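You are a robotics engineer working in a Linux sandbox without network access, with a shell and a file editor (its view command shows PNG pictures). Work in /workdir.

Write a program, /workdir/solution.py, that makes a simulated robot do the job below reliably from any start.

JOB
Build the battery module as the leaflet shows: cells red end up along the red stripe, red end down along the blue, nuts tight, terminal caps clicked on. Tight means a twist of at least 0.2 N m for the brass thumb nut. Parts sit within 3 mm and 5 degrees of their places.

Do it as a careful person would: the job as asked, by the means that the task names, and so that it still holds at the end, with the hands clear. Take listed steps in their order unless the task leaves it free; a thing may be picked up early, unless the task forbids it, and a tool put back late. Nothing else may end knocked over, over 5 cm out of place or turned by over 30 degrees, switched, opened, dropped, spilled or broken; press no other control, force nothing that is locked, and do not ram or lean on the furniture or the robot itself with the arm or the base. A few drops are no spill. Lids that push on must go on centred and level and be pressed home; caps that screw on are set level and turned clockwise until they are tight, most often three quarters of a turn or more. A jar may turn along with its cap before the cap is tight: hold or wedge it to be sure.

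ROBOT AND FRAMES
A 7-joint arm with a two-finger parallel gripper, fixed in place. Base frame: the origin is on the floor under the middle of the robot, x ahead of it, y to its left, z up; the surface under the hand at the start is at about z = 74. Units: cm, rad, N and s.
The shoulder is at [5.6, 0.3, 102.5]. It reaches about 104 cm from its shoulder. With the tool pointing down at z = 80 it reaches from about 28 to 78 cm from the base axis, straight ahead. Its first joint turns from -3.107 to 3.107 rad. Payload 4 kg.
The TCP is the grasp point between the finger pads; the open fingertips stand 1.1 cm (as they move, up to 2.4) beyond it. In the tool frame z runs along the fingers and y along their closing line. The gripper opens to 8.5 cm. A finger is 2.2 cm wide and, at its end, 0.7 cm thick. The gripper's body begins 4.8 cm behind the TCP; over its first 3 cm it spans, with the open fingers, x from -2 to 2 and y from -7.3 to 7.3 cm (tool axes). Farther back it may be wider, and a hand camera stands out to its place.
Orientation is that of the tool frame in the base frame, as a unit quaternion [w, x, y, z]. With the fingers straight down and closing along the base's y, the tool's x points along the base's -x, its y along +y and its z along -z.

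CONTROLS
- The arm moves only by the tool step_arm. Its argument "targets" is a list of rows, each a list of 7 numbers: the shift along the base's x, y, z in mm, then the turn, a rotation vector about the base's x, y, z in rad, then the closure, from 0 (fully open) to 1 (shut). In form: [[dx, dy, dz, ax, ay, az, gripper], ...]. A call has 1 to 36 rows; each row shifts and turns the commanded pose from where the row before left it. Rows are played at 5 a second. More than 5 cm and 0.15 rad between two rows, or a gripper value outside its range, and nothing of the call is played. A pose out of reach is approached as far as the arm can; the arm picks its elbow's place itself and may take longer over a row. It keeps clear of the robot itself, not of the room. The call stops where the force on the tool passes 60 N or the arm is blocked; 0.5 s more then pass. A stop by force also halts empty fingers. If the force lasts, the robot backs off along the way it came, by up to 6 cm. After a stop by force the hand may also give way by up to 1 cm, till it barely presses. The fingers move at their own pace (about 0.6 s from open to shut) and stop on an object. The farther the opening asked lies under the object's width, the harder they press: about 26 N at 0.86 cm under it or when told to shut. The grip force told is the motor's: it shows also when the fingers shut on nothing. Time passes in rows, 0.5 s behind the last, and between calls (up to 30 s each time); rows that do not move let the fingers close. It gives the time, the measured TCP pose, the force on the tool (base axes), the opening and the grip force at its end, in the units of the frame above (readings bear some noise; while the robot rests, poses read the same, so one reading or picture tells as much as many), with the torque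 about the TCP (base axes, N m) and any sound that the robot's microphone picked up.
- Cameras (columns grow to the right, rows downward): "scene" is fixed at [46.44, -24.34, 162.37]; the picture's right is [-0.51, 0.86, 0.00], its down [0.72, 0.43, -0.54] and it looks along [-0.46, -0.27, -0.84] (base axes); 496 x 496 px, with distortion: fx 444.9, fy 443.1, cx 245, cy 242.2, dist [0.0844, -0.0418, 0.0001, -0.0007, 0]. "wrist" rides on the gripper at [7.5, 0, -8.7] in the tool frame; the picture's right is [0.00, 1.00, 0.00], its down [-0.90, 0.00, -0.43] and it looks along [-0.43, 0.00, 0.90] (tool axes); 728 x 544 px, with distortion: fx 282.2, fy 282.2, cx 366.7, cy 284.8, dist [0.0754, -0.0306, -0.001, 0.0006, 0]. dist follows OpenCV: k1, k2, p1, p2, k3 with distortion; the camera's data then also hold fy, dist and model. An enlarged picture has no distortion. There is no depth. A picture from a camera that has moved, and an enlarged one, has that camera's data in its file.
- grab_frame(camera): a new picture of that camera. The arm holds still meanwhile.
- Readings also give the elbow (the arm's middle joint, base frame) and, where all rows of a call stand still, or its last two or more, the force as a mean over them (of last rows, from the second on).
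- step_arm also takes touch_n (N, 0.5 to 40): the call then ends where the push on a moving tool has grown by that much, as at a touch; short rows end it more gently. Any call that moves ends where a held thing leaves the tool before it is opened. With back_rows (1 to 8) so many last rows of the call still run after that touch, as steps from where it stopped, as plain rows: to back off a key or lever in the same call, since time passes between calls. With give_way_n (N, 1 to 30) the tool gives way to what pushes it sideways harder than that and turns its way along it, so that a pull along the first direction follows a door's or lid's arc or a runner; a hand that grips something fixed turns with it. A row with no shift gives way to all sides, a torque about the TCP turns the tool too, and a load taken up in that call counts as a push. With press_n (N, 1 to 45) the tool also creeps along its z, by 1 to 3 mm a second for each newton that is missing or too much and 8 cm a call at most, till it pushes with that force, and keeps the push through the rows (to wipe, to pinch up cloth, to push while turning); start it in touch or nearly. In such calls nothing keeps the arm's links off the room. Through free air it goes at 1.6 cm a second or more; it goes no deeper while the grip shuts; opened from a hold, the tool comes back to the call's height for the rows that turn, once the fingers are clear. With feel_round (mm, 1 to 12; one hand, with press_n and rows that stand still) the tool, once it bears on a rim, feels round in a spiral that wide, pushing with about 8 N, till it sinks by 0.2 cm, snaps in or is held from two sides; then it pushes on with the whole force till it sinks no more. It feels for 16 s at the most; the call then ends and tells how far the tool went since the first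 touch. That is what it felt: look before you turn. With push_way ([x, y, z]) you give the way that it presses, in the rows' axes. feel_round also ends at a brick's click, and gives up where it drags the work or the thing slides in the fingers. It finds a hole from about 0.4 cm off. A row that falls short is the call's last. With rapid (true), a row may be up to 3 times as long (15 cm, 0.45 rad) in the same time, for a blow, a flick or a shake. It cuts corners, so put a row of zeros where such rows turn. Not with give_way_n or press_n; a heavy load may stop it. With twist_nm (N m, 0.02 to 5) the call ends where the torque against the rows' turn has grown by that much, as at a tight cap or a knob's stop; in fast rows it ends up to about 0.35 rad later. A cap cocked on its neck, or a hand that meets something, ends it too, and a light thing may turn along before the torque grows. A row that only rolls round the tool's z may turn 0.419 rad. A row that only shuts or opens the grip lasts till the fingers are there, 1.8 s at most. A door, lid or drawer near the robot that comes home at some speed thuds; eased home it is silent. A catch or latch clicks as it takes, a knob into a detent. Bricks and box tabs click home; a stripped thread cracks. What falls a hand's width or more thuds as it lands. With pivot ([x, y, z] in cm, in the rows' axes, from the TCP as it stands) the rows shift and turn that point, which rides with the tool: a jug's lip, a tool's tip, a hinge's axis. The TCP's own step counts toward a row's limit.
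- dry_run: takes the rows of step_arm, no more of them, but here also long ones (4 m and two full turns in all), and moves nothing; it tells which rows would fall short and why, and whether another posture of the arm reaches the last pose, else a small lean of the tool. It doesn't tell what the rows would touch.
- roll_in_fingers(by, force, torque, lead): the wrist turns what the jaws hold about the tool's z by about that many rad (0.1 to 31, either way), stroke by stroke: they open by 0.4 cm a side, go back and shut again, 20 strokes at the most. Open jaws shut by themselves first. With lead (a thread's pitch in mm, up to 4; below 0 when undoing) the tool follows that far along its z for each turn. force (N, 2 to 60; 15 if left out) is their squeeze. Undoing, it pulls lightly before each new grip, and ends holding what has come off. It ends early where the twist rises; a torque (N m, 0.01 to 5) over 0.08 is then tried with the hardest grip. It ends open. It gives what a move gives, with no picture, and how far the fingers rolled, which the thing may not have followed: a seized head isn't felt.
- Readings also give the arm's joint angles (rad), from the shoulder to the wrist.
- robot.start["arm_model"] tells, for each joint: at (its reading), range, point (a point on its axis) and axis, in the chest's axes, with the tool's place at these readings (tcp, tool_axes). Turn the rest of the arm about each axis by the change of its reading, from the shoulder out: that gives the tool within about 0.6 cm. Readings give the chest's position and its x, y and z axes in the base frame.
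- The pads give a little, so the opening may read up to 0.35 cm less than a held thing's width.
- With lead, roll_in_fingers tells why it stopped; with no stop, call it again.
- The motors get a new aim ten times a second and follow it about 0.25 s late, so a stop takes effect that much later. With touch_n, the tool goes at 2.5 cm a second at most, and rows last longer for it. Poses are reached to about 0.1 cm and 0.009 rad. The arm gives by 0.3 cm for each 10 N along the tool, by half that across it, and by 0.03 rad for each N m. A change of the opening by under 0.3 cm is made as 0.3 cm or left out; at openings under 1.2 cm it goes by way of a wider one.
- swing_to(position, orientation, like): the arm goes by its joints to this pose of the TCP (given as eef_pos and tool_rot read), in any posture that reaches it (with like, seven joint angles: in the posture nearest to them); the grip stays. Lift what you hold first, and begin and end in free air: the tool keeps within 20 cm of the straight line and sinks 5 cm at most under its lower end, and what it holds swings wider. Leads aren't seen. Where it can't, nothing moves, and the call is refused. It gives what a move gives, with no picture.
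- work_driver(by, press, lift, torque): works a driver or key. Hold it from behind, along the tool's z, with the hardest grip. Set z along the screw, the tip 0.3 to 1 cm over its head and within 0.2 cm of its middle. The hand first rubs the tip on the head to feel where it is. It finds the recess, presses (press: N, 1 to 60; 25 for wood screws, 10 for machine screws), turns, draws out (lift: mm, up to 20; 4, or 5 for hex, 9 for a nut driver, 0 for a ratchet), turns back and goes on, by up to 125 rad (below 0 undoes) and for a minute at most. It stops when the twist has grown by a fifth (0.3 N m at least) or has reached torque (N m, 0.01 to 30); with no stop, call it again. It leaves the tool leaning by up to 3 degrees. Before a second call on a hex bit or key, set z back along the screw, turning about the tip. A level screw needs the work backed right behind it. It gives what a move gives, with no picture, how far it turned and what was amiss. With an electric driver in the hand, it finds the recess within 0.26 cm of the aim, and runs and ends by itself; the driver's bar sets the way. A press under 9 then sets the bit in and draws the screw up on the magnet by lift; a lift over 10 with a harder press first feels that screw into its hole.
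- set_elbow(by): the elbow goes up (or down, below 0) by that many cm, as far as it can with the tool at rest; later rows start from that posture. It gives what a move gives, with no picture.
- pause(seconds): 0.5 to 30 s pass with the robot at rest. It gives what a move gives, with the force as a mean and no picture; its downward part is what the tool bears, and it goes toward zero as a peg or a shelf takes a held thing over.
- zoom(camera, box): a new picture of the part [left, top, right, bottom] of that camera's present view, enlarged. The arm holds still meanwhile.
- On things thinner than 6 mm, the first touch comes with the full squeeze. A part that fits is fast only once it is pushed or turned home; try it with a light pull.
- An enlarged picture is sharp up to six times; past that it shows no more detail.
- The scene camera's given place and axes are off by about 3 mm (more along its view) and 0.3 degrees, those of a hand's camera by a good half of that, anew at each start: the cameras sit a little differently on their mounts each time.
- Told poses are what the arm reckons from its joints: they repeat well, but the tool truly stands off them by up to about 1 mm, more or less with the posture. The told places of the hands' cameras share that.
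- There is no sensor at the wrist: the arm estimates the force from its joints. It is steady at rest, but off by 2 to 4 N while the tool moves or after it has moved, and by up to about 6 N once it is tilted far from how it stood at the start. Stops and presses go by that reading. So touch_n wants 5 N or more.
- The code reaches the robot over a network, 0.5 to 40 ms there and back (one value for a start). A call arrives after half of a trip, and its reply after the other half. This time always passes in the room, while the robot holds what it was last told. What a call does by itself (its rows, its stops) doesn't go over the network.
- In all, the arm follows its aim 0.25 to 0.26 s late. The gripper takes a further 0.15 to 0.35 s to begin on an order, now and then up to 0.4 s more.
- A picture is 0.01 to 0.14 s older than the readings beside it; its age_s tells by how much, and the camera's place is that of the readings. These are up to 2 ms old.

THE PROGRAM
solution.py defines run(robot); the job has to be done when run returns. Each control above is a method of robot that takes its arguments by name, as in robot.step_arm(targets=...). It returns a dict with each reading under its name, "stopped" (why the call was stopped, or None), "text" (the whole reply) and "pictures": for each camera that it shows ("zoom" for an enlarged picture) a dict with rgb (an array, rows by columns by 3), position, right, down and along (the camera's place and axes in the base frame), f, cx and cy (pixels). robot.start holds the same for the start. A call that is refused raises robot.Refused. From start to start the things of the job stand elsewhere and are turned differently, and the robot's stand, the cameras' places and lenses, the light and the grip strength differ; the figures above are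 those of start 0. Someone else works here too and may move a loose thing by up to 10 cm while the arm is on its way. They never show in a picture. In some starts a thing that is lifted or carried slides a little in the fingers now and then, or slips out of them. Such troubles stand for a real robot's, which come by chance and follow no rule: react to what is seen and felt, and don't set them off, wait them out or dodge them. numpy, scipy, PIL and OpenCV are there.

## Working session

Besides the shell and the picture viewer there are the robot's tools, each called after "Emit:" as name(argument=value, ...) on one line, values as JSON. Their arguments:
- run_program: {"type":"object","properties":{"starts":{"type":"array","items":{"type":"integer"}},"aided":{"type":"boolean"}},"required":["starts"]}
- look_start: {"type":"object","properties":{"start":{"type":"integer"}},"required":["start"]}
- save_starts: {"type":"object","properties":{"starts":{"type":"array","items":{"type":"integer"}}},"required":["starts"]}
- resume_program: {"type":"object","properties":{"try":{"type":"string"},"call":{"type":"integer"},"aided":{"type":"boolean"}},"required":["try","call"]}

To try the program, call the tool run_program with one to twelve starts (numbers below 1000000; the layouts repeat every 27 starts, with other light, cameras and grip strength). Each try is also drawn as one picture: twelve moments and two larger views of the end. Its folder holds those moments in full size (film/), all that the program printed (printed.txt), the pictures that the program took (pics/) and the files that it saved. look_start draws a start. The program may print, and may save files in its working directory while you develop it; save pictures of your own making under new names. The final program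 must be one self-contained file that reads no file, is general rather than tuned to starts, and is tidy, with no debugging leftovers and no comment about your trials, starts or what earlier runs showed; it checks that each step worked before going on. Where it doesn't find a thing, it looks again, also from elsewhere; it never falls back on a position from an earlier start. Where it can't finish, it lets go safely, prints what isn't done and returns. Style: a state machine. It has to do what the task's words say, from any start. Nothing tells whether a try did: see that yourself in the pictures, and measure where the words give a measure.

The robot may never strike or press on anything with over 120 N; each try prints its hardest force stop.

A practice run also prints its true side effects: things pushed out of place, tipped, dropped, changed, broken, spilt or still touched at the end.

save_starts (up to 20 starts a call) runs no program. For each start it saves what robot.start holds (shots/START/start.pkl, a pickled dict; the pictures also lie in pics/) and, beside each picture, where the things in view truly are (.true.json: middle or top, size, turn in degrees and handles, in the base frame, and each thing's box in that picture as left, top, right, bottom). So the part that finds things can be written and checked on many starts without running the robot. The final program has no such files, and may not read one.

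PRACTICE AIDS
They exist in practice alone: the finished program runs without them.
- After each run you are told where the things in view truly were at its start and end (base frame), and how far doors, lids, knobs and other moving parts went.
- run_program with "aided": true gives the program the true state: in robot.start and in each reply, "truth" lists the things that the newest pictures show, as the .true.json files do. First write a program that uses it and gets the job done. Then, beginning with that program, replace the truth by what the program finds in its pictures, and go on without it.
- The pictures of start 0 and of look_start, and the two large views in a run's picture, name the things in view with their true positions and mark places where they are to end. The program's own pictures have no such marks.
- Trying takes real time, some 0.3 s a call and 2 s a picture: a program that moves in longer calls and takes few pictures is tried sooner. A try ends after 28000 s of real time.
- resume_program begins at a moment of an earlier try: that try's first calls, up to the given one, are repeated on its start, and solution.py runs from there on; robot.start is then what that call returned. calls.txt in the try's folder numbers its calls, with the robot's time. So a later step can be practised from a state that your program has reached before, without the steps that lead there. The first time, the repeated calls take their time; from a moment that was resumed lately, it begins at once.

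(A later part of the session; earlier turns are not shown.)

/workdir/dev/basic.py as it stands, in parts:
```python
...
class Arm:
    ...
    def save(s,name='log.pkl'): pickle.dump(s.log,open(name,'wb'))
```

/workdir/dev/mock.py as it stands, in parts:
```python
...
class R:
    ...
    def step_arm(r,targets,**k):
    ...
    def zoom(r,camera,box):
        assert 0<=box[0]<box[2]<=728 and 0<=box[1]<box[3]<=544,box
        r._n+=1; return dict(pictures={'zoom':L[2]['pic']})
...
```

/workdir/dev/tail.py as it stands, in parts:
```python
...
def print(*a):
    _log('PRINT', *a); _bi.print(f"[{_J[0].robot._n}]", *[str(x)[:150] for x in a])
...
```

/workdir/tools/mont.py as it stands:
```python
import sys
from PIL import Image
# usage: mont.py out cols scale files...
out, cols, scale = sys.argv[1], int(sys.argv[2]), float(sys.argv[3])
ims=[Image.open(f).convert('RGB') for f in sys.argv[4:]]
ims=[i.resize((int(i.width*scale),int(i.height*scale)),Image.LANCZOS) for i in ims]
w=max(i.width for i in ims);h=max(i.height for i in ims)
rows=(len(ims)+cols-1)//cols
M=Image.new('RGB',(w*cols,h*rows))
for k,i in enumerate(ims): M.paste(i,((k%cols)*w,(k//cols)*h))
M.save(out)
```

```bash
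cd /workdir && cat dev/build.py dev/tail.py dev/ll.sh && cat dev/lib.py && cat dev/replay.py && python dev/build.py && ls runs | tail -20
```

```text
"""build.py [final] | [resume SNAPFILE]"""
import glob,sys,re,os
src=''.join(open(f).read() for f in sorted(glob.glob('/workdir/src/*.py')))
if sys.argv[1:2]!=['final']:
    job=src[src.index('class Job'):]
    states=sorted(set(re.findall(r'return self\.(\w+)\b(?![(.\[])',job)+re.findall(r'(?:else|=) self\.(\w+)\b(?![(.\[])',job))&set(re.findall(r'\n    def (\w+)\(self\)',job))-set(re.findall(r'@property\n    def (\w+)',job)))
    res=repr(open(sys.argv[2],'rb').read()) if sys.argv[1:2]==['resume'] else None
    src+=f'\n\nSTATES = {states}\nRESUME = {res}\nDROPS = {os.environ.get("DROPS", "{}")}\nSEED = {os.environ.get("SEED", 0)}\n'+open('/workdir/dev/tail.py').read()
compile(src,'s','exec'); open('/workdir/solution.py','w').write(src); print(len(src.split('\n')),'lines')


# ======== development logging (not part of the final program)
import pickle as _pk, time as _time, traceback as _tb, builtins as _bi
_LOG = open('log.txt', 'w'); _J = [None]
np.set_printoptions(precision=3, suppress=True, linewidth=200)
def _log(*a):
    j = _J[0]
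    _bi.print(f"[{j.robot._n} {j.arm.reading['time_s']:.0f}s]" if j else '', *a, file=_LOG, flush=True)
def print(*a):
    _log('PRINT', *a); _bi.print(f"[{_J[0].robot._n}]", *[str(x)[:150] for x in a])
_NAME = {id(k.shape): n for n, k in KINDS.items()}
_fit_edges = fit_edges; _QUIET = [0]
def _draw(view, items):
    im = np.ascontiguousarray(view.rgb.astype(np.uint8))
    for label, shape, T, bl in items:
        e, _ = edges_in_sight(view, shape, T, bl)
        uv = view.project(carry(T, e[:, :3]))
        for u, v in uv: cv2.circle(im, (int(round(u*16)), int(round(v*16))), 9, (255, 0, 255), -1, cv2.LINE_AA, 4)
        if len(uv) and label: cv2.putText(im, label, (int(uv[:, 0].min()), int(uv[:, 1].min())-2), 0, 0.35, (255, 255, 0), 1, cv2.LINE_AA)
    cv2.imwrite(f'v{view.n:04d}.jpg', im[..., ::-1], [1, 88])
def fit_edges(view, shape, start, sigma, blockers=Solids(), **k):
    f = _fit_edges(view, shape, start, sigma, blockers, **k)
    if not _QUIET[0]:
        ax = k.get('axes', np.eye(3)); piv = k.get('pivot', start[:3, 3]); D = f.pose @ inverse(start)
        _log('   fit', view.n, _NAME.get(id(shape), 'module'), f'sup {f.support:.2f} sh {f.share:.2f} d', (carry(D, piv)-piv) @ ax, 'r', turn_vector(D[:3, :3]) @ ax, 'at', f.pose[:3, 3])
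        view.items.append(('', shape, f.pose, blockers)); _draw(view, view.items)
    return f
def _wrap_eye(name):
    g = getattr(Eye, name)
    def w(self, *a):
        v = g(self, *a); v.n = self.robot._n; v.items = []
        j = _J[0]
        _pk.dump(dict(n=v.n, tool=self.arm.pose, w=self.arm.opening, corr=self.correction, in_hand=j.in_hand, astray=dict(j.world.astray), balance=self.balance, flags=[(t.askew, t.sure) for t in j.world.things], held=j.world.held and j.world.held.name,
                      things=[(t.name, t.pose, t.merit, t.warmth, t.sharpness) for t in j.world.things], mounted=[(t.name, t.pose) for t in j.world.mounted]), _STATE); _STATE.flush()
        return v
    setattr(Eye, name, w)
_STATE = open('state.pkl', 'wb')
_wrap_eye('wide'); _wrap_eye('close_up')
_update = World.update
def _upd(self, view):
    before = {id(t): (t.name, t.middle) for t in self.things}; t0 = _time.process_time()
    _QUIET[0] += 1
    try: _update(self, view)
    finally: _QUIET[0] -= 1
    now = [(t.name, t.middle) for t in self.things]
    odd = [f"{t.name}{t.middle.round(1)}{'A' * t.askew}{'?' * (not t.sure)}z{t.pose[:3, 2].round(2)}m{t.merit:.2f}" for t in self.things if t.askew or not t.sure]
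    gone = [f'{n}{p[:2].round(1)}' for n, p in before.values() if not any(m == n and distance(p, q) < 1 for m, q in now)]
    new = [f'{n}{p[:2].round(1)}' for n, p in now if not any(m == n and distance(p, q) < 1 for m, q in before.values())]
    _log('   update', view.n, f'{_time.process_time()-t0:.1f}s', 'gone', gone, 'new', new, 'missing', {n: self.missing(n) for n in KINDS if self.missing(n)}, *odd)
    view.items += [(t.name + ('v' if t.pose[2, 2] < -.7 else '' if t.pose[2, 2] > .7 else '-'), self.shape_of(t), t.pose, self.solids(but=[t])) for t in self.things]; _draw(view, view.items)
World.update = _upd
_pinpoint = World.pinpoint
def _pin(self, view, thing):
    old = list(self.things); t0 = _time.process_time(); _QUIET[0] += 1
    try: _pinpoint(self, view, thing)
    finally: _QUIET[0] -= 1
    new = [t for t in self.things if t not in old]
    _log('   pinpoint', view.n, f'{_time.process_time()-t0:.1f}s', thing.name, [f"{t.middle.round(2)} askew {t.askew} z{t.pose[:3, 2].round(2)} x{t.pose[:3, 0].round(2)} merit {t.merit:.2f} sup {t.showing:.2f}" for t in new] or 'MIRAGE')
    _draw(view, [(t.name, t.kind.shape, t.pose, self.solids(but=[t])) for t in new])
World.pinpoint = _pin
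# injected drops: DROPS = {label prefix: probability}
_RNG = [None]; _DONE = set()
_travel = Job.travel
def _trav(self, goal):
    held = self.world.held
    if held and DROPS and self.plan.mounts and self.step.label not in _DONE:
        _DONE.add(self.step.label)
        if _RNG[0].random() < max([p for k, p in DROPS.items() if self.step.label.startswith(k)] + [0]):
            poses = self.planner.way(self.arm.aim, goal, self.arm.opening, self.load())
            k = int(_RNG[0].integers(1, len(poses) + 1)); self.arm.play(poses[:k]); _log('INJECT drop', held.name, 'at', self.arm.pose[:3, 3], k, len(poses))
            self.arm.ask_opening(self.plan.grip.width + 1.5); self.arm.play((poses + poses[-1:] * 3)[k:k + 3])
            self.arm.reading = dict(self.arm.reading, text='the held thing left the tool'); raise Setback('injected drop')
    return _travel(self, goal)
Job.travel = _trav
class _Spy:
    def __init__(s, r): s.__dict__['r'] = r
    def __getattr__(s, k):
        a = getattr(s.r, k)
        if k not in ('step_arm', 'roll_in_fingers', 'swing_to', 'pause', 'set_elbow'): return a
        def f(**kw):
            l = a(**kw); rows = kw.get('targets'); o = {x: y for x, y in kw.items() if x not in ('targets', 'position', 'orientation', 'like')}
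            snd = [x for x in l['text'].split('\n') if any(w in x.lower() for w in ('sound', 'click', 'thud', 'hear', 'crack'))]
            _log(' ', k if not rows else f'{len(rows)}r {np.sum(rows, 0)[:3]/10}', o or '', 'p', l['eef_pos'], 'F', l['ft_force'], 'w', l['grip_width'], 'j37', round(l['joint angles'][2], 1), round(l['joint angles'][6], 1), (l['stopped'] or '')[:110], snd or '', {x: y for x, y in l.items() if 'roll' in x or 'strokes' in x} or '', l['text'][-300:] if 'feel_round' in kw else '')
            return l
        return f
def _wrap_state(name):
    g = getattr(Job, name)
    def w(self):
        _log('STATE', name, self.steps[0].label if self.steps else '')
        if name in ('take', 'set_down'): g_ = self.plan.grip; _log('   plan', self.plan.thing.name, 'mounts' if self.plan.mounts else f'to {self.plan.goal[:3, 3].round(1)} side {g_.side.round(2)}', f'cost {self.plan.cost:.2f} w {g_.width} open {g_.opening:.1f} z', g_.tool[:3, 2].round(2), 'way', g_.way.round(2), 'c', g_.centre.round(2))
        if name in ('release', 'screw'): _log('   left %.2f' % self.height_left(), 'in hand', self.in_hand[:3, 3], self.in_hand[:3, 2])
        if name in SNAP and self.steps: _pk.dump(_snapshot(self, name), open(f'snap{self.robot._n:04d}.pkl', 'wb'))
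        return g(self)
    w.__name__ = name; setattr(Job, name, w)
SNAP = ('choose',)
def _snapshot(j, name):
    T = lambda t: dict(t.__dict__)
    return dict(state=name, n=j.robot._n, things=[T(t) for t in j.world.things], mounted=[T(t) for t in j.world.mounted], astray=j.world.astray, bare=np.packbits(j.world.ground.bare), top=np.packbits(j.world.ground.inland > 0), balance=j.eye.balance,
                corr=j.eye.correction, mount=j.eye.mount, lens={k: v for k, v in j.eye.lens.items() if k != 'rgb'}, bearing=j.bearing, left=[s.label for s in j.steps], row=[s.place[0] for s in j.steps if s.name == 'cell'], closure=j.arm.closure)
for _n in STATES: _wrap_state(_n)
def run(robot):
    if RESUME:
        s = _pk.loads(RESUME); j = Job.__new__(Job); j.robot = _Spy(robot); j.arm = Arm(j.robot); j.arm.closure = s['closure']
        if 'eef_pos' not in robot.start: j.arm.reading = robot.pause(seconds=0.5)
        j.eye = Eye.__new__(Eye); j.eye.__dict__.update(robot=j.robot, arm=j.arm, lens=dict(s['lens'], rgb=np.zeros((544, 728, 3))), mount=s['mount'], correction=s['corr'], balance=s.get('balance', NEUTRAL))
        j.world = w = World(); j.planner = Planner(w, j.arm); w.astray = s.get('astray', {}); w.ground.bare = np.unpackbits(s['bare'])[:w.ground.bare.size].reshape(w.ground.bare.shape) > 0
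        w.things = [Thing(**t) for t in s['things']]; w.mounted = [Thing(**t) for t in s['mounted']]
        j.bearing = s['bearing']; j.reset(); j.steps = [x for x in leaflet_steps(w.one('base').pose) if x.label in s['left']]
        j.survey = getattr(j, s['state']); _J[0] = j; j.look()
    else: j = Job(_Spy(robot))
    _J[0] = j; _RNG[0] = np.random.default_rng(int(abs(robot.start['eef_pos'][0] * 1000 + robot.start['eef_pos'][1] * 77)) + SEED + int(np.asarray(robot.start['pictures']['scene']['rgb']).sum() if not RESUME else 0))
    try: j.run()
    except Exception: _log(_tb.format_exc()); _bi.print(_tb.format_exc()[-900:])
    _log('END')
#!/bin/bash
# compact log: ll.sh RUN FROM TO
awk -v a=${2:-0} -v b=${3:-99999} '{n=substr($1,2)+0} n>=a && n<=b' /workdir/runs/$1/log.txt | sed -E 's/stopped in row ([0-9]+): the force on the tool changed by as much.*/TOUCH \1/; s/ +/ /g; s/\[ /[/g; s/ \]/]/g; s/\{.touch_n.: ([0-9]+)\}/T\1/; s/ gone \[\] new \[\] missing \{\}//' | cut -c1-${W:-190}
import glob,sys,types,pickle,time
import numpy as np, cv2
def load(upto='99'):
    src=''.join(open(f).read() for f in sorted(glob.glob('/workdir/src/*.py')) if f.split('/')[-1][:2]<=upto)
    open('/workdir/out/_sol.py','w').write(src)
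    sys.path.insert(0,'/workdir/out'); import _sol
    return _sol
def overlay(S,view,items,scale=1):
    im=np.ascontiguousarray(view.rgb.astype(np.uint8))
    im[~view.clear]=(im[~view.clear]*0.5+(60,0,60)).astype(np.uint8)
    if scale!=1: im=cv2.resize(im,None,fx=scale,fy=scale,interpolation=cv2.INTER_CUBIC)
    for label,shape,T in items:
        e,_=S.edges_in_sight(view,shape,T,S.Solids())
        uv=(view.project(S.carry(T,e[:,:3]))+.5)*scale-.5
        for u,v in uv: cv2.circle(im,(int(round(u*16)),int(round(v*16))),9,(255,0,255),-1,cv2.LINE_AA,4)
        if len(uv) and label: cv2.putText(im,label,(int(uv[:,0].min()),int(uv[:,1].min())-2),0,0.35,(255,255,0),1,cv2.LINE_AA)
    return im
def hand(S,l):
    T=S.pose(l['p'],l['R']); return S.hand_in_sight(l['w']).moved(T)
def sub(f,a,b):
    f='/workdir/src/'+f if '/' not in f else f
    s=open(f).read(); assert s.count(a)==1,(f,s.count(a),a); open(f,'w').write(s.replace(a,b))
def between(f,a,b,new):
    f='/workdir/src/'+f if '/' not in f else f
    s=open(f).read(); assert s.count(a)==1,(f,s.count(a),a); i=s.index(a); j=s.index(b,i+1) if b else len(s)
    open(f,'w').write(s[:i]+new+s[j:])
def trace(S):
    W=S.World; m=W.measure
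    def measure(self,view,thing,slack,bl,**k):
        f=m(self,view,thing,slack,bl,**k)
        if thing.name in TR:
            sc,sh=self.judge(view,thing,f.pose)
            print('    ',thing.name,'known' if thing in self.things else 'new',np.round(f.pose[:3,3],1),'up%.1f yaw%.0f'%(f.pose[2,2],np.degrees(S.yaw_of(f.pose))),'col %.2f share %.2f sup %.2f'%(sc,sh,f.support))
        return f
    W.measure=measure
import os
TR=os.environ.get('TR','').split(',')
import pickle,json,glob,numpy as np
from PIL import Image
def states(run):
    f=open(f'{run}/state.pkl','rb'); out={}
    while True:
        try: s=pickle.load(f)
        except EOFError: return out
        out[s['n']]=s
def pics(run):
    """call number (as in the log) -> picture file stem"""
    st=sorted(states(run)); fs=sorted((f for f in glob.glob(f'{run}/pics/*.json') if not f.split('/')[-1].startswith('000')),key=lambda f:int(f.split('/')[-1].split('_')[0]))
    fs=fs[-len(st):] if len(fs)>=len(st) else fs
    return {n:f[:-5] for n,f in zip(st,fs)}
def view(S,run,n,_c={}):
    if run not in _c: _c[run]=(states(run),pics(run))
    st,ps=_c[run]; s=st[n]; p=json.load(open(ps[n]+'.json')); p['rgb']=np.array(Image.open(ps[n]+'.png').convert('RGB'))
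    v=S.View(p,s['corr'],S.hand_in_sight(s['w']).moved(s['tool']),s.get('balance',S.NEUTRAL))
    w=S.World(); w.astray=s.get('astray',{}); w.things=[S.Thing(a,T,wa,m,sh,0,*f) for (a,T,m,wa,sh),f in zip(s['things'],s.get('flags',[(False,True)]*99))]; w.mounted=[S.Thing(a,T) for a,T in s['mounted']]
    if s['held']: w.held=S.Thing(s['held'],s['tool']@s['in_hand'])
    return v,w,s
def job(S,snap):
    s=pickle.load(open(snap,'rb')); j=S.Job.__new__(S.Job); j.world=w=S.World(); j.arm=type('A',(),dict(pose=S.pose(axes=S.pointing_down(0)))); j.planner=S.Planner(w,j.arm)
    w.things=[S.Thing(**t) for t in s['things']]; w.mounted=[S.Thing(**t) for t in s['mounted']]; w.astray=s.get('astray',{})
    j.steps=[x for x in S.leaflet_steps(w.one('base').pose) if x.label in s['left']]
    g=w.ground; un=lambda k: np.unpackbits(s[k])[:g.bare.size].reshape(g.bare.shape)>0
    if 'top' in s:
        g.bare=un('bare'); top=un('top'); g.inland=g.depths(top); g.beyond=g.depths(~top&(np.linalg.norm(g.grid[...,:2]-S.SHOULDER[:2],axis=2)>S.OWN_SPACE))
    else:
        run=snap.rsplit('/',1)[0]
        for n in sorted(states(run))[:3]: g.update(view(S,run,n)[0],w.solids())
    return j
2751 lines
011_start7
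011_start9
012_start0
012_start10
012_start2
012_start3
012_start7
012_start9
013_start1
013_start11
013_start12
013_start13
013_start27
013_start29
013_start30
013_start34
013_start4
013_start5
013_start6
013_start8
```

Emit:
run_program(starts=[12,13,34,29])

```text
start 12: the program ran to its end; ended at 1038 s after 422 calls; force stops 0; side effects: none; picture: runs/017_start12/film.png
truly, at the start (base frame, cm): module base middle [68.4, 1.9, 79.0], turned 109.0 degrees; cooling plate middle [37.7, 16.6, 75.3], turned -90.0 degrees; upper cell frame middle [44.2, -7.1, 75.6], turned 104.0 degrees; clamp plate middle [71.7, -21.1, 75.6], turned -91.0 degrees; round battery cell middle [63.5, 34.4, 77.6], turned -116.0 degrees; round battery cell middle [61.9, 31.2, 77.6], turned -116.0 degrees; round battery cell middle [60.3, 27.9, 77.6], turned -116.0 degrees; round battery cell middle [46.4, 18.4, 77.2], turned -169.0 degrees; round battery cell middle [67.8, 32.3, 77.6], turned -116.0 degrees; round battery cell middle [66.2, 29.1, 77.6], turned -116.0 degrees; round battery cell middle [64.6, 25.8, 77.6], turned -116.0 degrees; round battery cell middle [63.0, 22.6, 77.6], turned -116.0 degrees; nickel bus bar middle [44.8, -20.9, 75.3], turned 9.0 degrees; copper bus bar middle [57.2, -31.0, 75.3], turned 176.0 degrees; red terminal cap middle [55.6, -11.5, 74.8], turned -112.0 degrees; black terminal cap middle [56.2, -2.1, 74.8], turned 132.0 degrees
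truly, at the end (base frame, cm): module base middle [68.4, 1.9, 79.0], turned 109.0 degrees; cooling plate middle [68.4, 1.9, 78.9], turned 109.0 degrees; upper cell frame middle [68.5, 1.9, 82.6], turned 109.0 degrees; clamp plate middle [68.5, 1.9, 82.7], turned 109.0 degrees; round battery cell middle [71.4, -1.2, 78.7], turned -161.0 degrees; round battery cell middle [66.3, 2.6, 78.7], turned 139.0 degrees; round battery cell middle [68.0, -2.4, 78.7], turned -91.0 degrees; round battery cell middle [67.2, 0.1, 78.7], turned 139.0 degrees; round battery cell middle [65.5, 5.0, 78.7], turned 109.0 degrees; copper bus bar middle [66.8, 1.3, 83.3], turned 109.0 degrees; red terminal cap middle [69.4, 4.9, 84.4], turned -34.0 degrees; black terminal cap middle [67.6, -1.2, 84.3], turned -165.0 degrees; brass thumb nut middle [70.9, -5.3, 83.8], turned -19.0 degrees; brass thumb nut middle [66.0, 9.1, 83.8], turned 103.0 degrees; battery module leaflet middle [90.5, 0.9, 87.3], turned -85.0 degrees; plate rest middle [66.7, -21.0, 74.6], turned -91.0 degrees
[20] Setback in take: the part is not between the fingers
[423] The module is built.

start 13: the program ran to its end; ended at 100 s after 77 calls; force stops 0; side effects: none; picture: runs/017_start13/film.png
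truly, at the start (base frame, cm): module base middle [56.2, -52.7, 79.0], turned -111.0 degrees; cooling plate middle [77.6, -39.9, 75.3], turned 11.0 degrees; upper cell frame middle [37.8, -65.6, 76.8], turned -170.0 degrees; clamp plate middle [39.5, -75.0, 75.6], turned -170.0 degrees; round battery cell middle [58.4, -26.3, 77.6], turned -140.0 degrees; round battery cell middle [55.7, -28.7, 77.6], turned -140.0 degrees; round battery cell middle [52.9, -31.0, 77.6], turned -140.0 degrees; round battery cell middle [42.5, -38.1, 77.2], turned -123.0 degrees; round battery cell middle [61.5, -30.0, 77.6], turned -140.0 degrees; round battery cell middle [58.8, -32.3, 77.6], turned -140.0 degrees; round battery cell middle [56.0, -34.6, 77.6], turned -140.0 degrees; round battery cell middle [53.3, -37.0, 77.6], turned -140.0 degrees; nickel bus bar middle [22.9, -48.8, 75.3], turned 102.0 degrees; copper bus bar middle [27.1, -61.1, 75.3], turned -127.0 degrees; red terminal cap middle [41.7, -47.3, 74.8], turned 75.0 degrees; black terminal cap middle [37.8, -50.3, 74.8], turned -137.0 degrees
truly, at the end (base frame, cm): module base middle [43.7, -22.9, 80.0], turned -108.0 degrees; cooling plate middle [77.6, -39.9, 75.3], turned 11.0 degrees; upper cell frame middle [37.8, -65.6, 76.8], turned -170.0 degrees; round battery cell middle [61.8, -25.1, 77.7], turned 163.0 degrees; round battery cell middle [58.4, -24.0, 77.7], turned 161.0 degrees; round battery cell middle [55.0, -22.9, 77.6], turned 163.0 degrees; round battery cell middle [41.7, -38.0, 77.2], turned -117.0 degrees; round battery cell middle [60.3, -29.7, 77.7], turned 164.0 degrees; round battery cell middle [56.9, -28.6, 77.6], turned 162.0 degrees; round battery cell middle [53.5, -27.4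, 77.6], turned 164.0 degrees; round battery cell middle [50.0, -26.3, 77.6], turned 174.0 degrees; nickel bus bar middle [22.9, -48.8, 75.3], turned 102.0 degrees; copper bus bar middle [27.1, -61.1, 75.3], turned -127.0 degrees; brass thumb nut middle [30.9, -40.5, 74.7], turned -41.0 degrees; brass thumb nut middle [43.7, -37.2, 74.7], turned -34.0 degrees; graded cell holder middle [56.0, -25.7, 75.2], turned 162.0 degrees
[21] Setback in calibrate: the base is not where it was
[25] Setback in calibrate: the base is not where it was
[29] Setback in calibrate: the base is not where it was
[33] Setback in calibrate: the base is not where it was
[37] Setback in calibrate: the base is not where it was
[41] Setback in calibrate: the base is not where it was
[45] Setback in calibrate: the base is not where it was
[49] Setback in calibrate: the base is not where it was
[53] Setback in calibrate: the base is not where it was
[57] Setback in calibrate: the base is not where it was
[61] Setback in calibrate: the base is not where it was
[65] Setback in calibrate: the base is not where it was
[69] Setback in calibrate: the base is not where it was
[73] Setback in calibrate: the base is not where it was
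[77] Setback in calibrate: the base is not where it was
[78] Not done: the whole module

start 34: the program ran to its end; ended at 1716 s after 611 calls; force stops 0; side effects: none; picture: runs/017_start34/film.png
truly, at the start (base frame, cm): module base middle [65.3, -14.7, 79.0], turned -161.0 degrees; cooling plate middle [54.9, 7.7, 75.3], turned 89.0 degrees; upper cell frame middle [59.8, -40.8, 76.6], turned 55.0 degrees; clamp plate middle [72.1, -36.3, 75.6], turned -86.0 degrees; round battery cell middle [64.5, 22.2, 77.6], turned -114.0 degrees; round battery cell middle [63.0, 18.9, 77.6], turned -114.0 degrees; round battery cell middle [61.5, 15.6, 77.6], turned -114.0 degrees; round battery cell middle [50.2, 10.7, 77.2], turned 38.0 degrees; round battery cell middle [68.8, 20.2, 77.6], turned -114.0 degrees; round battery cell middle [67.4, 16.9, 77.6], turned -114.0 degrees; round battery cell middle [65.9, 13.6, 77.6], turned -114.0 degrees; round battery cell middle [64.4, 10.3, 77.6], turned -114.0 degrees; nickel bus bar middle [43.0, -44.1, 75.3], turned 47.0 degrees; copper bus bar middle [44.2, -5.1, 75.3], turned -67.0 degrees; red terminal cap middle [60.8, -26.7, 74.8], turned -97.0 degrees; black terminal cap middle [41.2, -13.5, 74.8], turned 153.0 degrees
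truly, at the end (base frame, cm): module base middle [65.2, -14.6, 79.0], turned -162.0 degrees; cooling plate middle [65.3, -14.6, 78.9], turned 18.0 degrees; upper cell frame middle [65.3, -14.6, 82.6], turned 18.0 degrees; clamp plate middle [65.3, -14.6, 82.7], turned 18.0 degrees; round battery cell middle [61.0, -14.2, 78.7], turned -162.0 degrees; round battery cell middle [63.4, -13.4, 78.7], turned -102.0 degrees; round battery cell middle [65.9, -12.5, 78.7], turned -161.0 degrees; round battery cell middle [68.4, -11.7, 78.7], turned -116.0 degrees; nickel bus bar middle [64.7, -12.9, 83.3], turned -162.0 degrees; copper bus bar middle [65.8, -16.3, 83.3], turned -162.0 degrees; red terminal cap middle [62.2, -13.7, 84.4], turned -45.0 degrees; black terminal cap middle [58.2, -12.8, 75.9], turned 88.0 degrees; brass thumb nut middle [58.0, -17.0, 83.8], turned -32.0 degrees; brass thumb nut middle [72.5, -12.2, 83.8], turned 116.0 degrees; graded cell holder middle [64.4, 16.2, 75.2], turned -114.0 degrees; battery module leaflet middle [91.7, -5.7, 87.3], turned -93.0 degrees
[369] Setback in tighten: the nut did not come tight
[384] Setback in tighten: the nut did not come tight
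[409] Setback in take: the part is not between the fingers
[424] Setback in set_down: stopped in row 34: the held thing left the tool; the commanded pose is now the measured one
[494] Setback in bring: stopped in row 7: the held thing left the tool; the commanded pose is now the measured one
[503] Setback in make_room: no grip was found for the black cap
[510] Setback in make_room: no grip was found for the black cap
[517] Setback in make_room: no grip was found for the black cap
[524] Setback in make_room: no grip was found for the black cap
[539] Setback in take: the fingers closed to 0.52 cm, not on the part
[546] Setback in make_room: no grip was found for the black cap
[563] Setback in take: the part is not between the fingers
[574] Setback in make_room: no grip was found for the black cap
[593] Setback in take: the fingers closed to 0.4 cm, not on the part
[611] Setback in make_room: no grip was found for the black cap
[612] Not done: black cap

start 29: the program ran to its end; ended at 1042 s after 451 calls; force stops 0; side effects: none; picture: runs/017_start29/film.png
truly, at the start (base frame, cm): module base middle [45.2, -59.0, 79.0], turned 153.0 degrees; cooling plate middle [62.1, -39.8, 75.3], turned -14.0 degrees; upper cell frame middle [30.0, -70.1, 76.8], turned -143.0 degrees; clamp plate middle [35.7, -77.7, 75.6], turned -143.0 degrees; round battery cell middle [55.5, -21.6, 77.6], turned -116.0 degrees; round battery cell middle [53.9, -24.9, 77.6], turned -116.0 degrees; round battery cell middle [52.4, -28.1, 77.6], turned -116.0 degrees; round battery cell middle [28.2, -39.8, 77.2], turned 66.0 degrees; round battery cell middle [59.8, -23.7, 77.6], turned -116.0 degrees; round battery cell middle [58.3, -27.0, 77.6], turned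 -116.0 degrees; round battery cell middle [56.7, -30.2, 77.6], turned -116.0 degrees; round battery cell middle [55.2, -33.5, 77.6], turned -116.0 degrees; nickel bus bar middle [21.9, -33.9, 75.3], turned 173.0 degrees; copper bus bar middle [24.5, -58.3, 75.3], turned -152.0 degrees; red terminal cap middle [11.3, -73.7, 74.8], turned -152.0 degrees; black terminal cap middle [33.1, -45.9, 74.8], turned -116.0 degrees
truly, at the end (base frame, cm): module base middle [45.1, -50.9, 79.0], turned 175.0 degrees; upper cell frame middle [45.1, -50.9, 82.6], turned 175.0 degrees; clamp plate middle [45.1, -50.9, 82.7], turned -5.0 degrees; round battery cell middle [46.5, -49.2, 78.7], turned -176.0 degrees; round battery cell middle [49.1, -49.4, 78.7], turned -121.0 degrees; round battery cell middle [46.2, -52.8, 78.7], turned -155.0 degrees; round battery cell middle [48.8, -53.0, 78.7], turned 151.0 degrees; round battery cell middle [43.6, -52.6, 78.7], turned -154.0 degrees; round battery cell middle [43.9, -49.0, 78.7], turned -110.0 degrees; round battery cell middle [41.3, -48.8, 78.7], turned -31.0 degrees; round battery cell middle [41.0, -52.4, 78.7], turned 175.0 degrees; nickel bus bar middle [45.3, -49.2, 83.3], turned 175.0 degrees; copper bus bar middle [44.9, -52.7, 83.3], turned 175.0 degrees; red terminal cap middle [42.7, -48.9, 84.4], turned -126.0 degrees; black terminal cap middle [47.5, -53.0, 84.3], turned -151.0 degrees; brass thumb nut middle [52.6, -51.6, 83.8], turned -144.0 degrees
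[166] Setback in bring: the part has shifted in the fingers
[452] The module is built.
```

```bash
cd /workdir && W=260 dev/ll.sh 017_start13 0 26
```

```text
[1 0s] STATE survey 
[2 0s] 2r [0. 0. 0.] p [20.16, -40.34, 108.19] F [0.0, 0.0, 0.0] w 8.53 j37 0.0 -1.9 
[3 1s] swing_to p [13.39, -43.36, 107.95] F [-1.2, -2.4, -0.6] w 8.53 j37 -0.0 0.0 
[4 7s] 1r [-0.052 -0.024 0.05] p [13.26, -43.35, 108.09] F [0.2, -2.4, -0.8] w 8.53 j37 -0.0 0.0 
[5 8s] update 5 1.9s gone [] new ['leaflet[71.6 -69.6]', 'base[56.6 -53.]', 'frame[38.1 -66.]', 'clamp[39.8 -75.4]', 'tray[56.1 -31.9]', 'cell[42.8 -38.3]', 'cell[53.6 -37.2]', 'cell[53.2 -31.2]', 'cell[56.4 -34.8]', 'cell[44.1 -37.9]', 'cell[59.1 -32.5]', 'ce
[6 8s] 10r [25.097 13.593 -0.045] p [38.35, -29.78, 108.0] F [-0.4, -1.8, -1.1] w 8.53 j37 -0.3 -0.0 
[7 12s] update 7 1.2s gone ['cell[44.1 -37.9]'] new ['cell[61.8 -30.1]', 'cooler[78. -40.1]'] missing {}
[7 12s] STATE choose 
[7 12s] STATE move_base 
[8 12s] 15r [18.13 -23.051 -23.2] p [56.49, -52.91, 84.76] F [0.5, -1.3, -0.5] w 8.53 j37 0.0 -1.2 
[9 25s] update 9 0.9s gone ['cell[53.6 -37.2]'] new ['cell[42.3 -37.6]'] missing {}
[9 25s] STATE choose 
[9 25s] STATE move_base 
[10 25s] 4r [-0.155 0.221 -5.87] p [56.42, -52.7, 78.98] F [1.0, -1.4, -0.3] w 7.64 j37 0.0 -1.2 
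[11 35s] 4r [-0.039 0.026 -1.535] T9 p [56.33, -52.65, 77.41] F [-0.1, -2.0, -0.1] w 7.59 j37 0.0 -1.2 
[12 36s] 2r [0. 0. 0.] p [56.29, -52.63, 77.39] F [-1.7, -2.3, 0.1] w 6.21 j37 0.0 -1.2 
[13 38s] 36r [-9.976 24.868 7.6] p [46.43, -27.83, 84.96] F [-0.8, -1.3, -18.3] w 6.21 j37 -0.0 -1.5 
[14 47s] 7r [-2.054 5.12 0.] p [44.5, -22.7, 85.08] F [-0.4, -2.0, -19.1] w 6.21 j37 0.0 -1.6 
[15 48s] 16r [0. 0. -7.7] T10 p [44.46, -22.76, 84.04] F [0.6, -1.8, -16.1] w 6.21 j37 0.0 -1.6 TOUCH 4
[16 50s] 2r [0. 0. 0.] p [44.37, -22.69, 83.84] F [-0.6, -0.7, -0.2] w 7.59 j37 0.0 -1.6 
[17 52s] 1r [0. 0. 2.996] p [44.43, -22.67, 86.91] F [1.7, -1.2, -0.2] w 7.59 j37 0.0 -1.6 
[18 53s] 2r [0. 0. 0.] p [44.4, -22.69, 86.86] F [0.7, -1.2, -1.4] w 8.48 j37 0.0 -1.6 
[19 54s] update 19 1.8s gone ['tray[56.1 -31.8]', 'cell[61.8 -30.1]', 'cell[59.2 -32.5]', 'cell[58.7 -26.4]', 'cell[56. -28.7]', 'cell[56.4 -34.8]', 'cell[53.3 -31.1]', 'cell[42.3 -37.6]', 'nut[47.6 -40.7]'] new ['tray[56.1 -25.8]', 'cell[62. -25.2]', 'cell[57
[19 54s] STATE choose 
[19 54s] STATE calibrate 
[20 54s] 3r [-0.004 -0.12 2.527] p [44.48, -22.81, 89.47] F [0.3, -0.7, -0.7] w 8.48 j37 -0.1 -1.3 
[21 57s] fit 21 base sup 0.30 sh 0.96 d [-0.43 -0.3 0.] r [-0. -0. 0.016] at [44.011 -23.136 74.]
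[21 57s] PRINT Setback in calibrate: the base is not where it was
[21 57s] STATE recover 
[22 57s] 2r [0. 0. 0.] p [44.45, -22.82, 89.4] F [0.3, -0.7, -0.7] w 8.48 j37 -0.1 -1.3 
[23 58s] update 23 1.2s
[23 58s] STATE choose 
[23 58s] STATE calibrate 
[24 58s] 1r [-0.019 -0.013 0.015] p [44.45, -22.82, 89.4] F [0.3, -0.7, -0.7] w 8.48 j37 -0.1 -1.3 
[25 60s] fit 25 base sup 0.30 sh 0.96 d [-0.428 -0.335 0.] r [-0. 0. 0.028] at [44.013 -23.17 74.]
[25 60s] PRINT Setback in calibrate: the base is not where it was
[25 60s] STATE recover 
[26 60s] 2r [0. 0. 0.] p [44.38, -22.79, 89.43] F [-1.4, -0.8, -1.5] w 8.48 j37 -0.1 -1.3 
```

View /workdir/runs/017_start13/film.png

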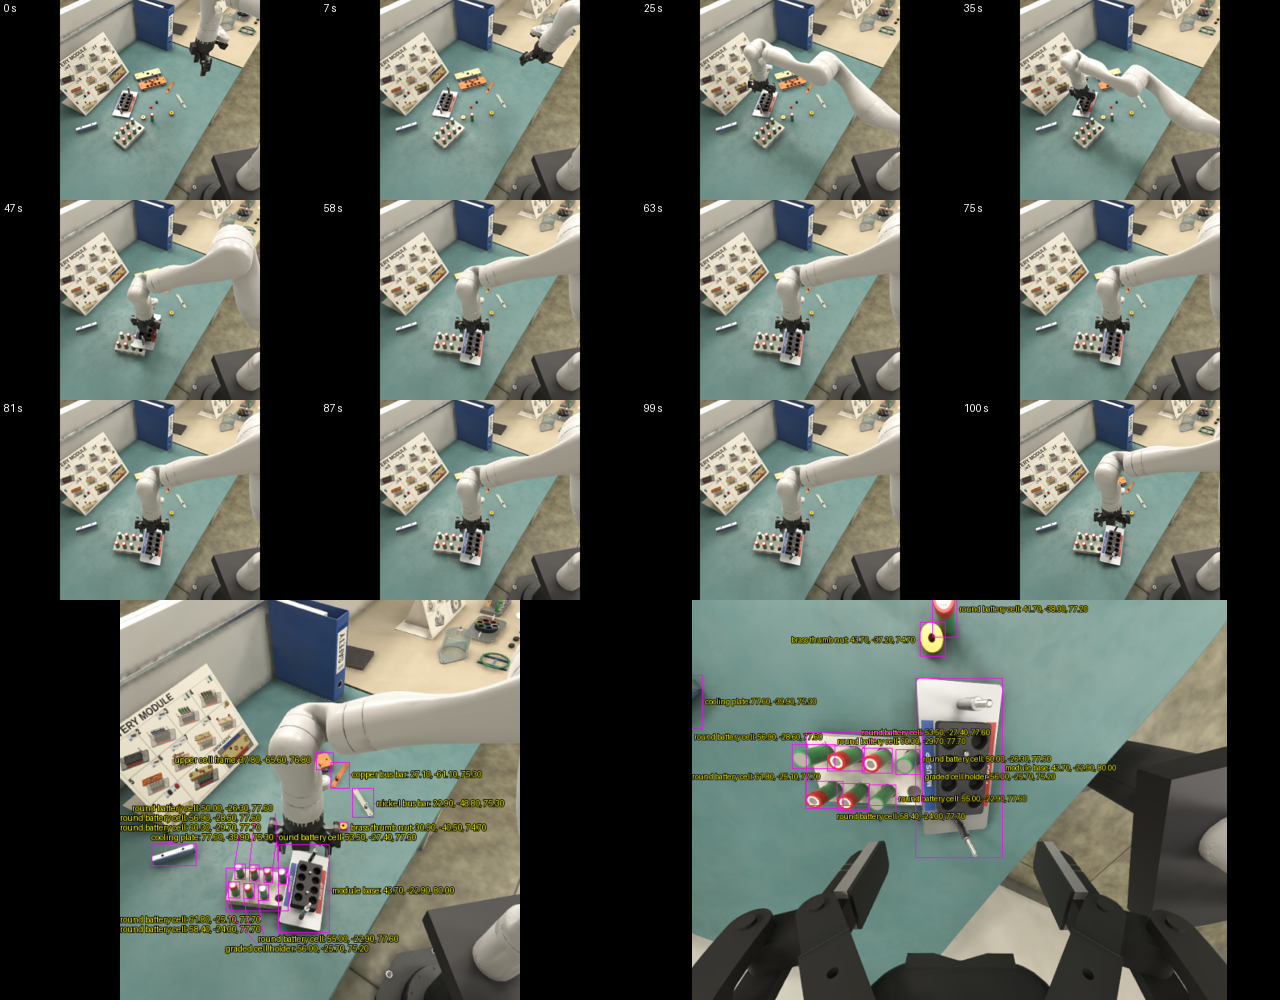

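```bash
cd /workdir && ls runs/017_start13/film runs/017_start13 | head -60 && python tools/mont.py out/m.png 3 1.0 $(ls runs/017_start13/film/*scene* 2>/dev/null | sed -n 3,5p) ; ls out/m.png; cat runs/017_start13/calls.txt | head -22 | cut -c1-200
```

```text
runs/017_start13:
calls.txt
film
film.png
log.txt
pics
printed.txt
solution.py
state.pkl
v0005.jpg
v0007.jpg
v0009.jpg
v0019.jpg
v0021.jpg
v0023.jpg
v0025.jpg
v0027.jpg
v0029.jpg
v0031.jpg
v0033.jpg
v0035.jpg
v0037.jpg
v0039.jpg
v0041.jpg
v0043.jpg
v0045.jpg
v0047.jpg
v0049.jpg
v0051.jpg
v0053.jpg
v0055.jpg
v0057.jpg
v0059.jpg
v0061.jpg
v0063.jpg
v0065.jpg
v0067.jpg
v0069.jpg
v0071.jpg
v0073.jpg
v0075.jpg
v0077.jpg

runs/017_start13/film:
00_0s.png
01_7s.png
02_25s.png
03_35s.png
04_47s.png
05_58s.png
06_63s.png
07_75s.png
08_81s.png
09_87s.png
10_99s.png
11_100s.png
out/m.png
1 1.0 s step_arm
2 7.2 s swing_to
3 7.9 s step_arm
4 7.9 s grab_frame
5 12.5 s step_arm
6 12.5 s grab_frame
7 24.7 s step_arm
8 24.8 s grab_frame
9 35.0 s step_arm
10 36.4 s step_arm
11 38.1 s step_arm
12 46.6 s step_arm
13 48.5 s step_arm
14 49.8 s step_arm
15 51.9 s step_arm
16 52.7 s step_arm
17 53.8 s step_arm
18 53.8 s grab_frame
19 56.9 s step_arm
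20 56.9 s grab_frame
21 58.0 s step_arm
22 58.0 s grab_frameTraceback (most recent call last):
  File "/workdir/tools/mont.py", line 7, in <module>
    w=max(i.width for i in ims);h=max(i.height for i in ims)
ValueError: max() iterable argument is empty
```

```bash
cd /workdir && python -c "
from PIL import Image
ims=[Image.open('runs/017_start13/film/'+f).convert('RGB') for f in ('03_35s.png','04_47s.png','05_58s.png')]
print(ims[0].size)
W=ims[0].size[0]
o=Image.new('RGB',(1500,600))
for i,m in enumerate(ims): o.paste(m.crop((int(W*0.1),int(W*.3),int(W*.7),int(W*1.0))).resize((500,583),Image.LANCZOS),(500*i,0))
o.save('out/m.png')"; W=900 dev/ll.sh 017_start13 5 9 | grep update
```

```text
(640, 400)
[5 8s] update 5 1.9s gone [] new ['leaflet[71.6 -69.6]', 'base[56.6 -53.]', 'frame[38.1 -66.]', 'clamp[39.8 -75.4]', 'tray[56.1 -31.9]', 'cell[42.8 -38.3]', 'cell[53.6 -37.2]', 'cell[53.2 -31.2]', 'cell[56.4 -34.8]', 'cell[44.1 -37.9]', 'cell[59.1 -32.5]', 'cell[58.9 -26.4]', 'cell[55.9 -28.9]', 'bar[23.1 -49.2]', 'bar[27.3 -61.5]', 'nut[31.1 -40.7]', 'nut[47.5 -40.8]', 'red cap[41.9 -47.6]', 'rack[38.9 -70.4]', 'black cap[38.1 -50.6]'] missing {'cooler': 1}
[7 12s] update 7 1.2s gone ['cell[44.1 -37.9]'] new ['cell[61.8 -30.1]', 'cooler[78. -40.1]'] missing {}
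[9 25s] update 9 0.9s gone ['cell[53.6 -37.2]'] new ['cell[42.3 -37.6]'] missing {}
```

View /workdir/out/m.png

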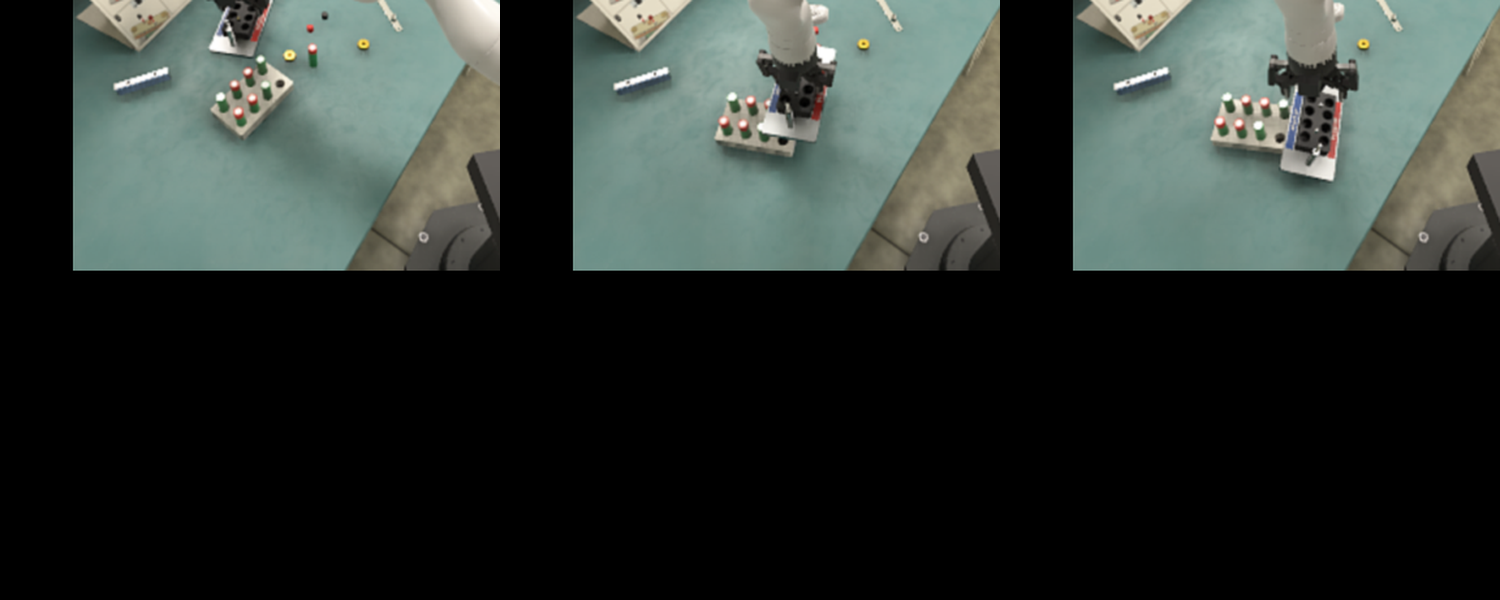

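```bash
cd /workdir && cat > solution.py <<'E'
import numpy as np
from PIL import Image
def run(robot):
    c=1-5.2/8.52
    def shot(i):
        z=robot.zoom(camera='scene',box=[60,170,300,410])['pictures']['zoom']['rgb']
        Image.fromarray(np.asarray(z,np.uint8)).save(f'z{i}.png')
    r=robot.step_arm(targets=[[0,0,38,0,0,0,c]]*2); print(r['eef_pos'],r['ft_force'],r['moment'],r['grip_width'],r['tool_rot']); shot(0)
    for i in range(1,6):
        r=robot.step_arm(targets=[[-2.934,7.314,0,0,0,0,c]]*6); print(r['eef_pos'],r['ft_force'],r['moment'],r['grip_width'],r['stopped']); shot(i)
E
```

```text
(no output)
```

Emit:
resume_program(try="017_start13", call=11)

```text
start 13: the program ran to its end; ended at 49 s after 12 calls; force stops 0; side effects: bm base is still touched; picture: runs/018_start13/film.png
truly, at the start (base frame, cm): module base middle [56.2, -52.7, 79.0], turned -111.0 degrees; cooling plate middle [77.6, -39.9, 75.3], turned 11.0 degrees; upper cell frame middle [37.8, -65.6, 76.8], turned -170.0 degrees; clamp plate middle [39.5, -75.0, 75.6], turned -170.0 degrees; round battery cell middle [58.4, -26.3, 77.6], turned -140.0 degrees; round battery cell middle [55.7, -28.7, 77.6], turned -140.0 degrees; round battery cell middle [52.9, -31.0, 77.6], turned -140.0 degrees; round battery cell middle [42.5, -38.1, 77.2], turned -123.0 degrees; round battery cell middle [61.5, -30.0, 77.6], turned -140.0 degrees; round battery cell middle [58.8, -32.3, 77.6], turned -140.0 degrees; round battery cell middle [56.0, -34.6, 77.6], turned -140.0 degrees; round battery cell middle [53.3, -37.0, 77.6], turned -140.0 degrees; nickel bus bar middle [22.9, -48.8, 75.3], turned 102.0 degrees; copper bus bar middle [27.1, -61.1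, 75.3], turned -127.0 degrees; red terminal cap middle [41.7, -47.3, 74.8], turned 75.0 degrees; black terminal cap middle [37.8, -50.3, 74.8], turned -137.0 degrees
truly, at the end (base frame, cm): module base middle [46.5, -29.9, 79.2], turned -112.0 degrees; cooling plate middle [77.6, -39.9, 75.3], turned 11.0 degrees; clamp plate middle [39.5, -75.0, 75.6], turned -170.0 degrees; round battery cell middle [62.1, -19.0, 77.6], turned 152.0 degrees; round battery cell middle [58.9, -17.3, 77.6], turned 153.0 degrees; round battery cell middle [55.6, -15.7, 77.6], turned 154.0 degrees; round battery cell middle [37.8, -35.1, 77.2], turned -74.0 degrees; round battery cell middle [59.9, -23.2, 77.6], turned 152.0 degrees; round battery cell middle [56.7, -21.6, 77.6], turned 152.0 degrees; round battery cell middle [53.5, -20.0, 77.6], turned 153.0 degrees; round battery cell middle [50.3, -18.3, 77.6], turned 154.0 degrees; nickel bus bar middle [22.9, -48.8, 75.3], turned 102.0 degrees; black terminal cap middle [37.8, -50.3, 74.8], turned -137.0 degrees; brass thumb nut middle [30.9, -40.5, 74.7], turned -41.0 degrees; brass thumb nut middle [38.3, -32.7, 74.7], turned 52.0 degrees; graded cell holder middle [56.2, -18.6, 75.2], turned 153.0 degrees
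[55.17, -51.42, 77.65] [-1.1, -0.2, -5.7] [0.16, -0.3, 0.2] 6.21 [-0.046, -0.563, 0.825, 0.008]
[53.36, -47.37, 77.6] [1.7, -7.8, -6.8] [0.15, -0.58, -0.04] 6.21 None
[51.62, -43.01, 77.58] [1.3, -7.4, -7.6] [-0.09, -0.6, -0.15] 6.21 None
[49.94, -38.66, 77.6] [0.3, -8.1, -7.9] [-0.15, -0.66, -0.21] 6.21 None
[48.21, -34.26, 77.58] [1.1, -8.7, -9.0] [-0.03, -0.59, -0.41] 6.21 None
[46.51, -29.89, 77.6] [0.6, -9.2, -8.0] [0.14, -0.5, -0.22] 6.21 None
```

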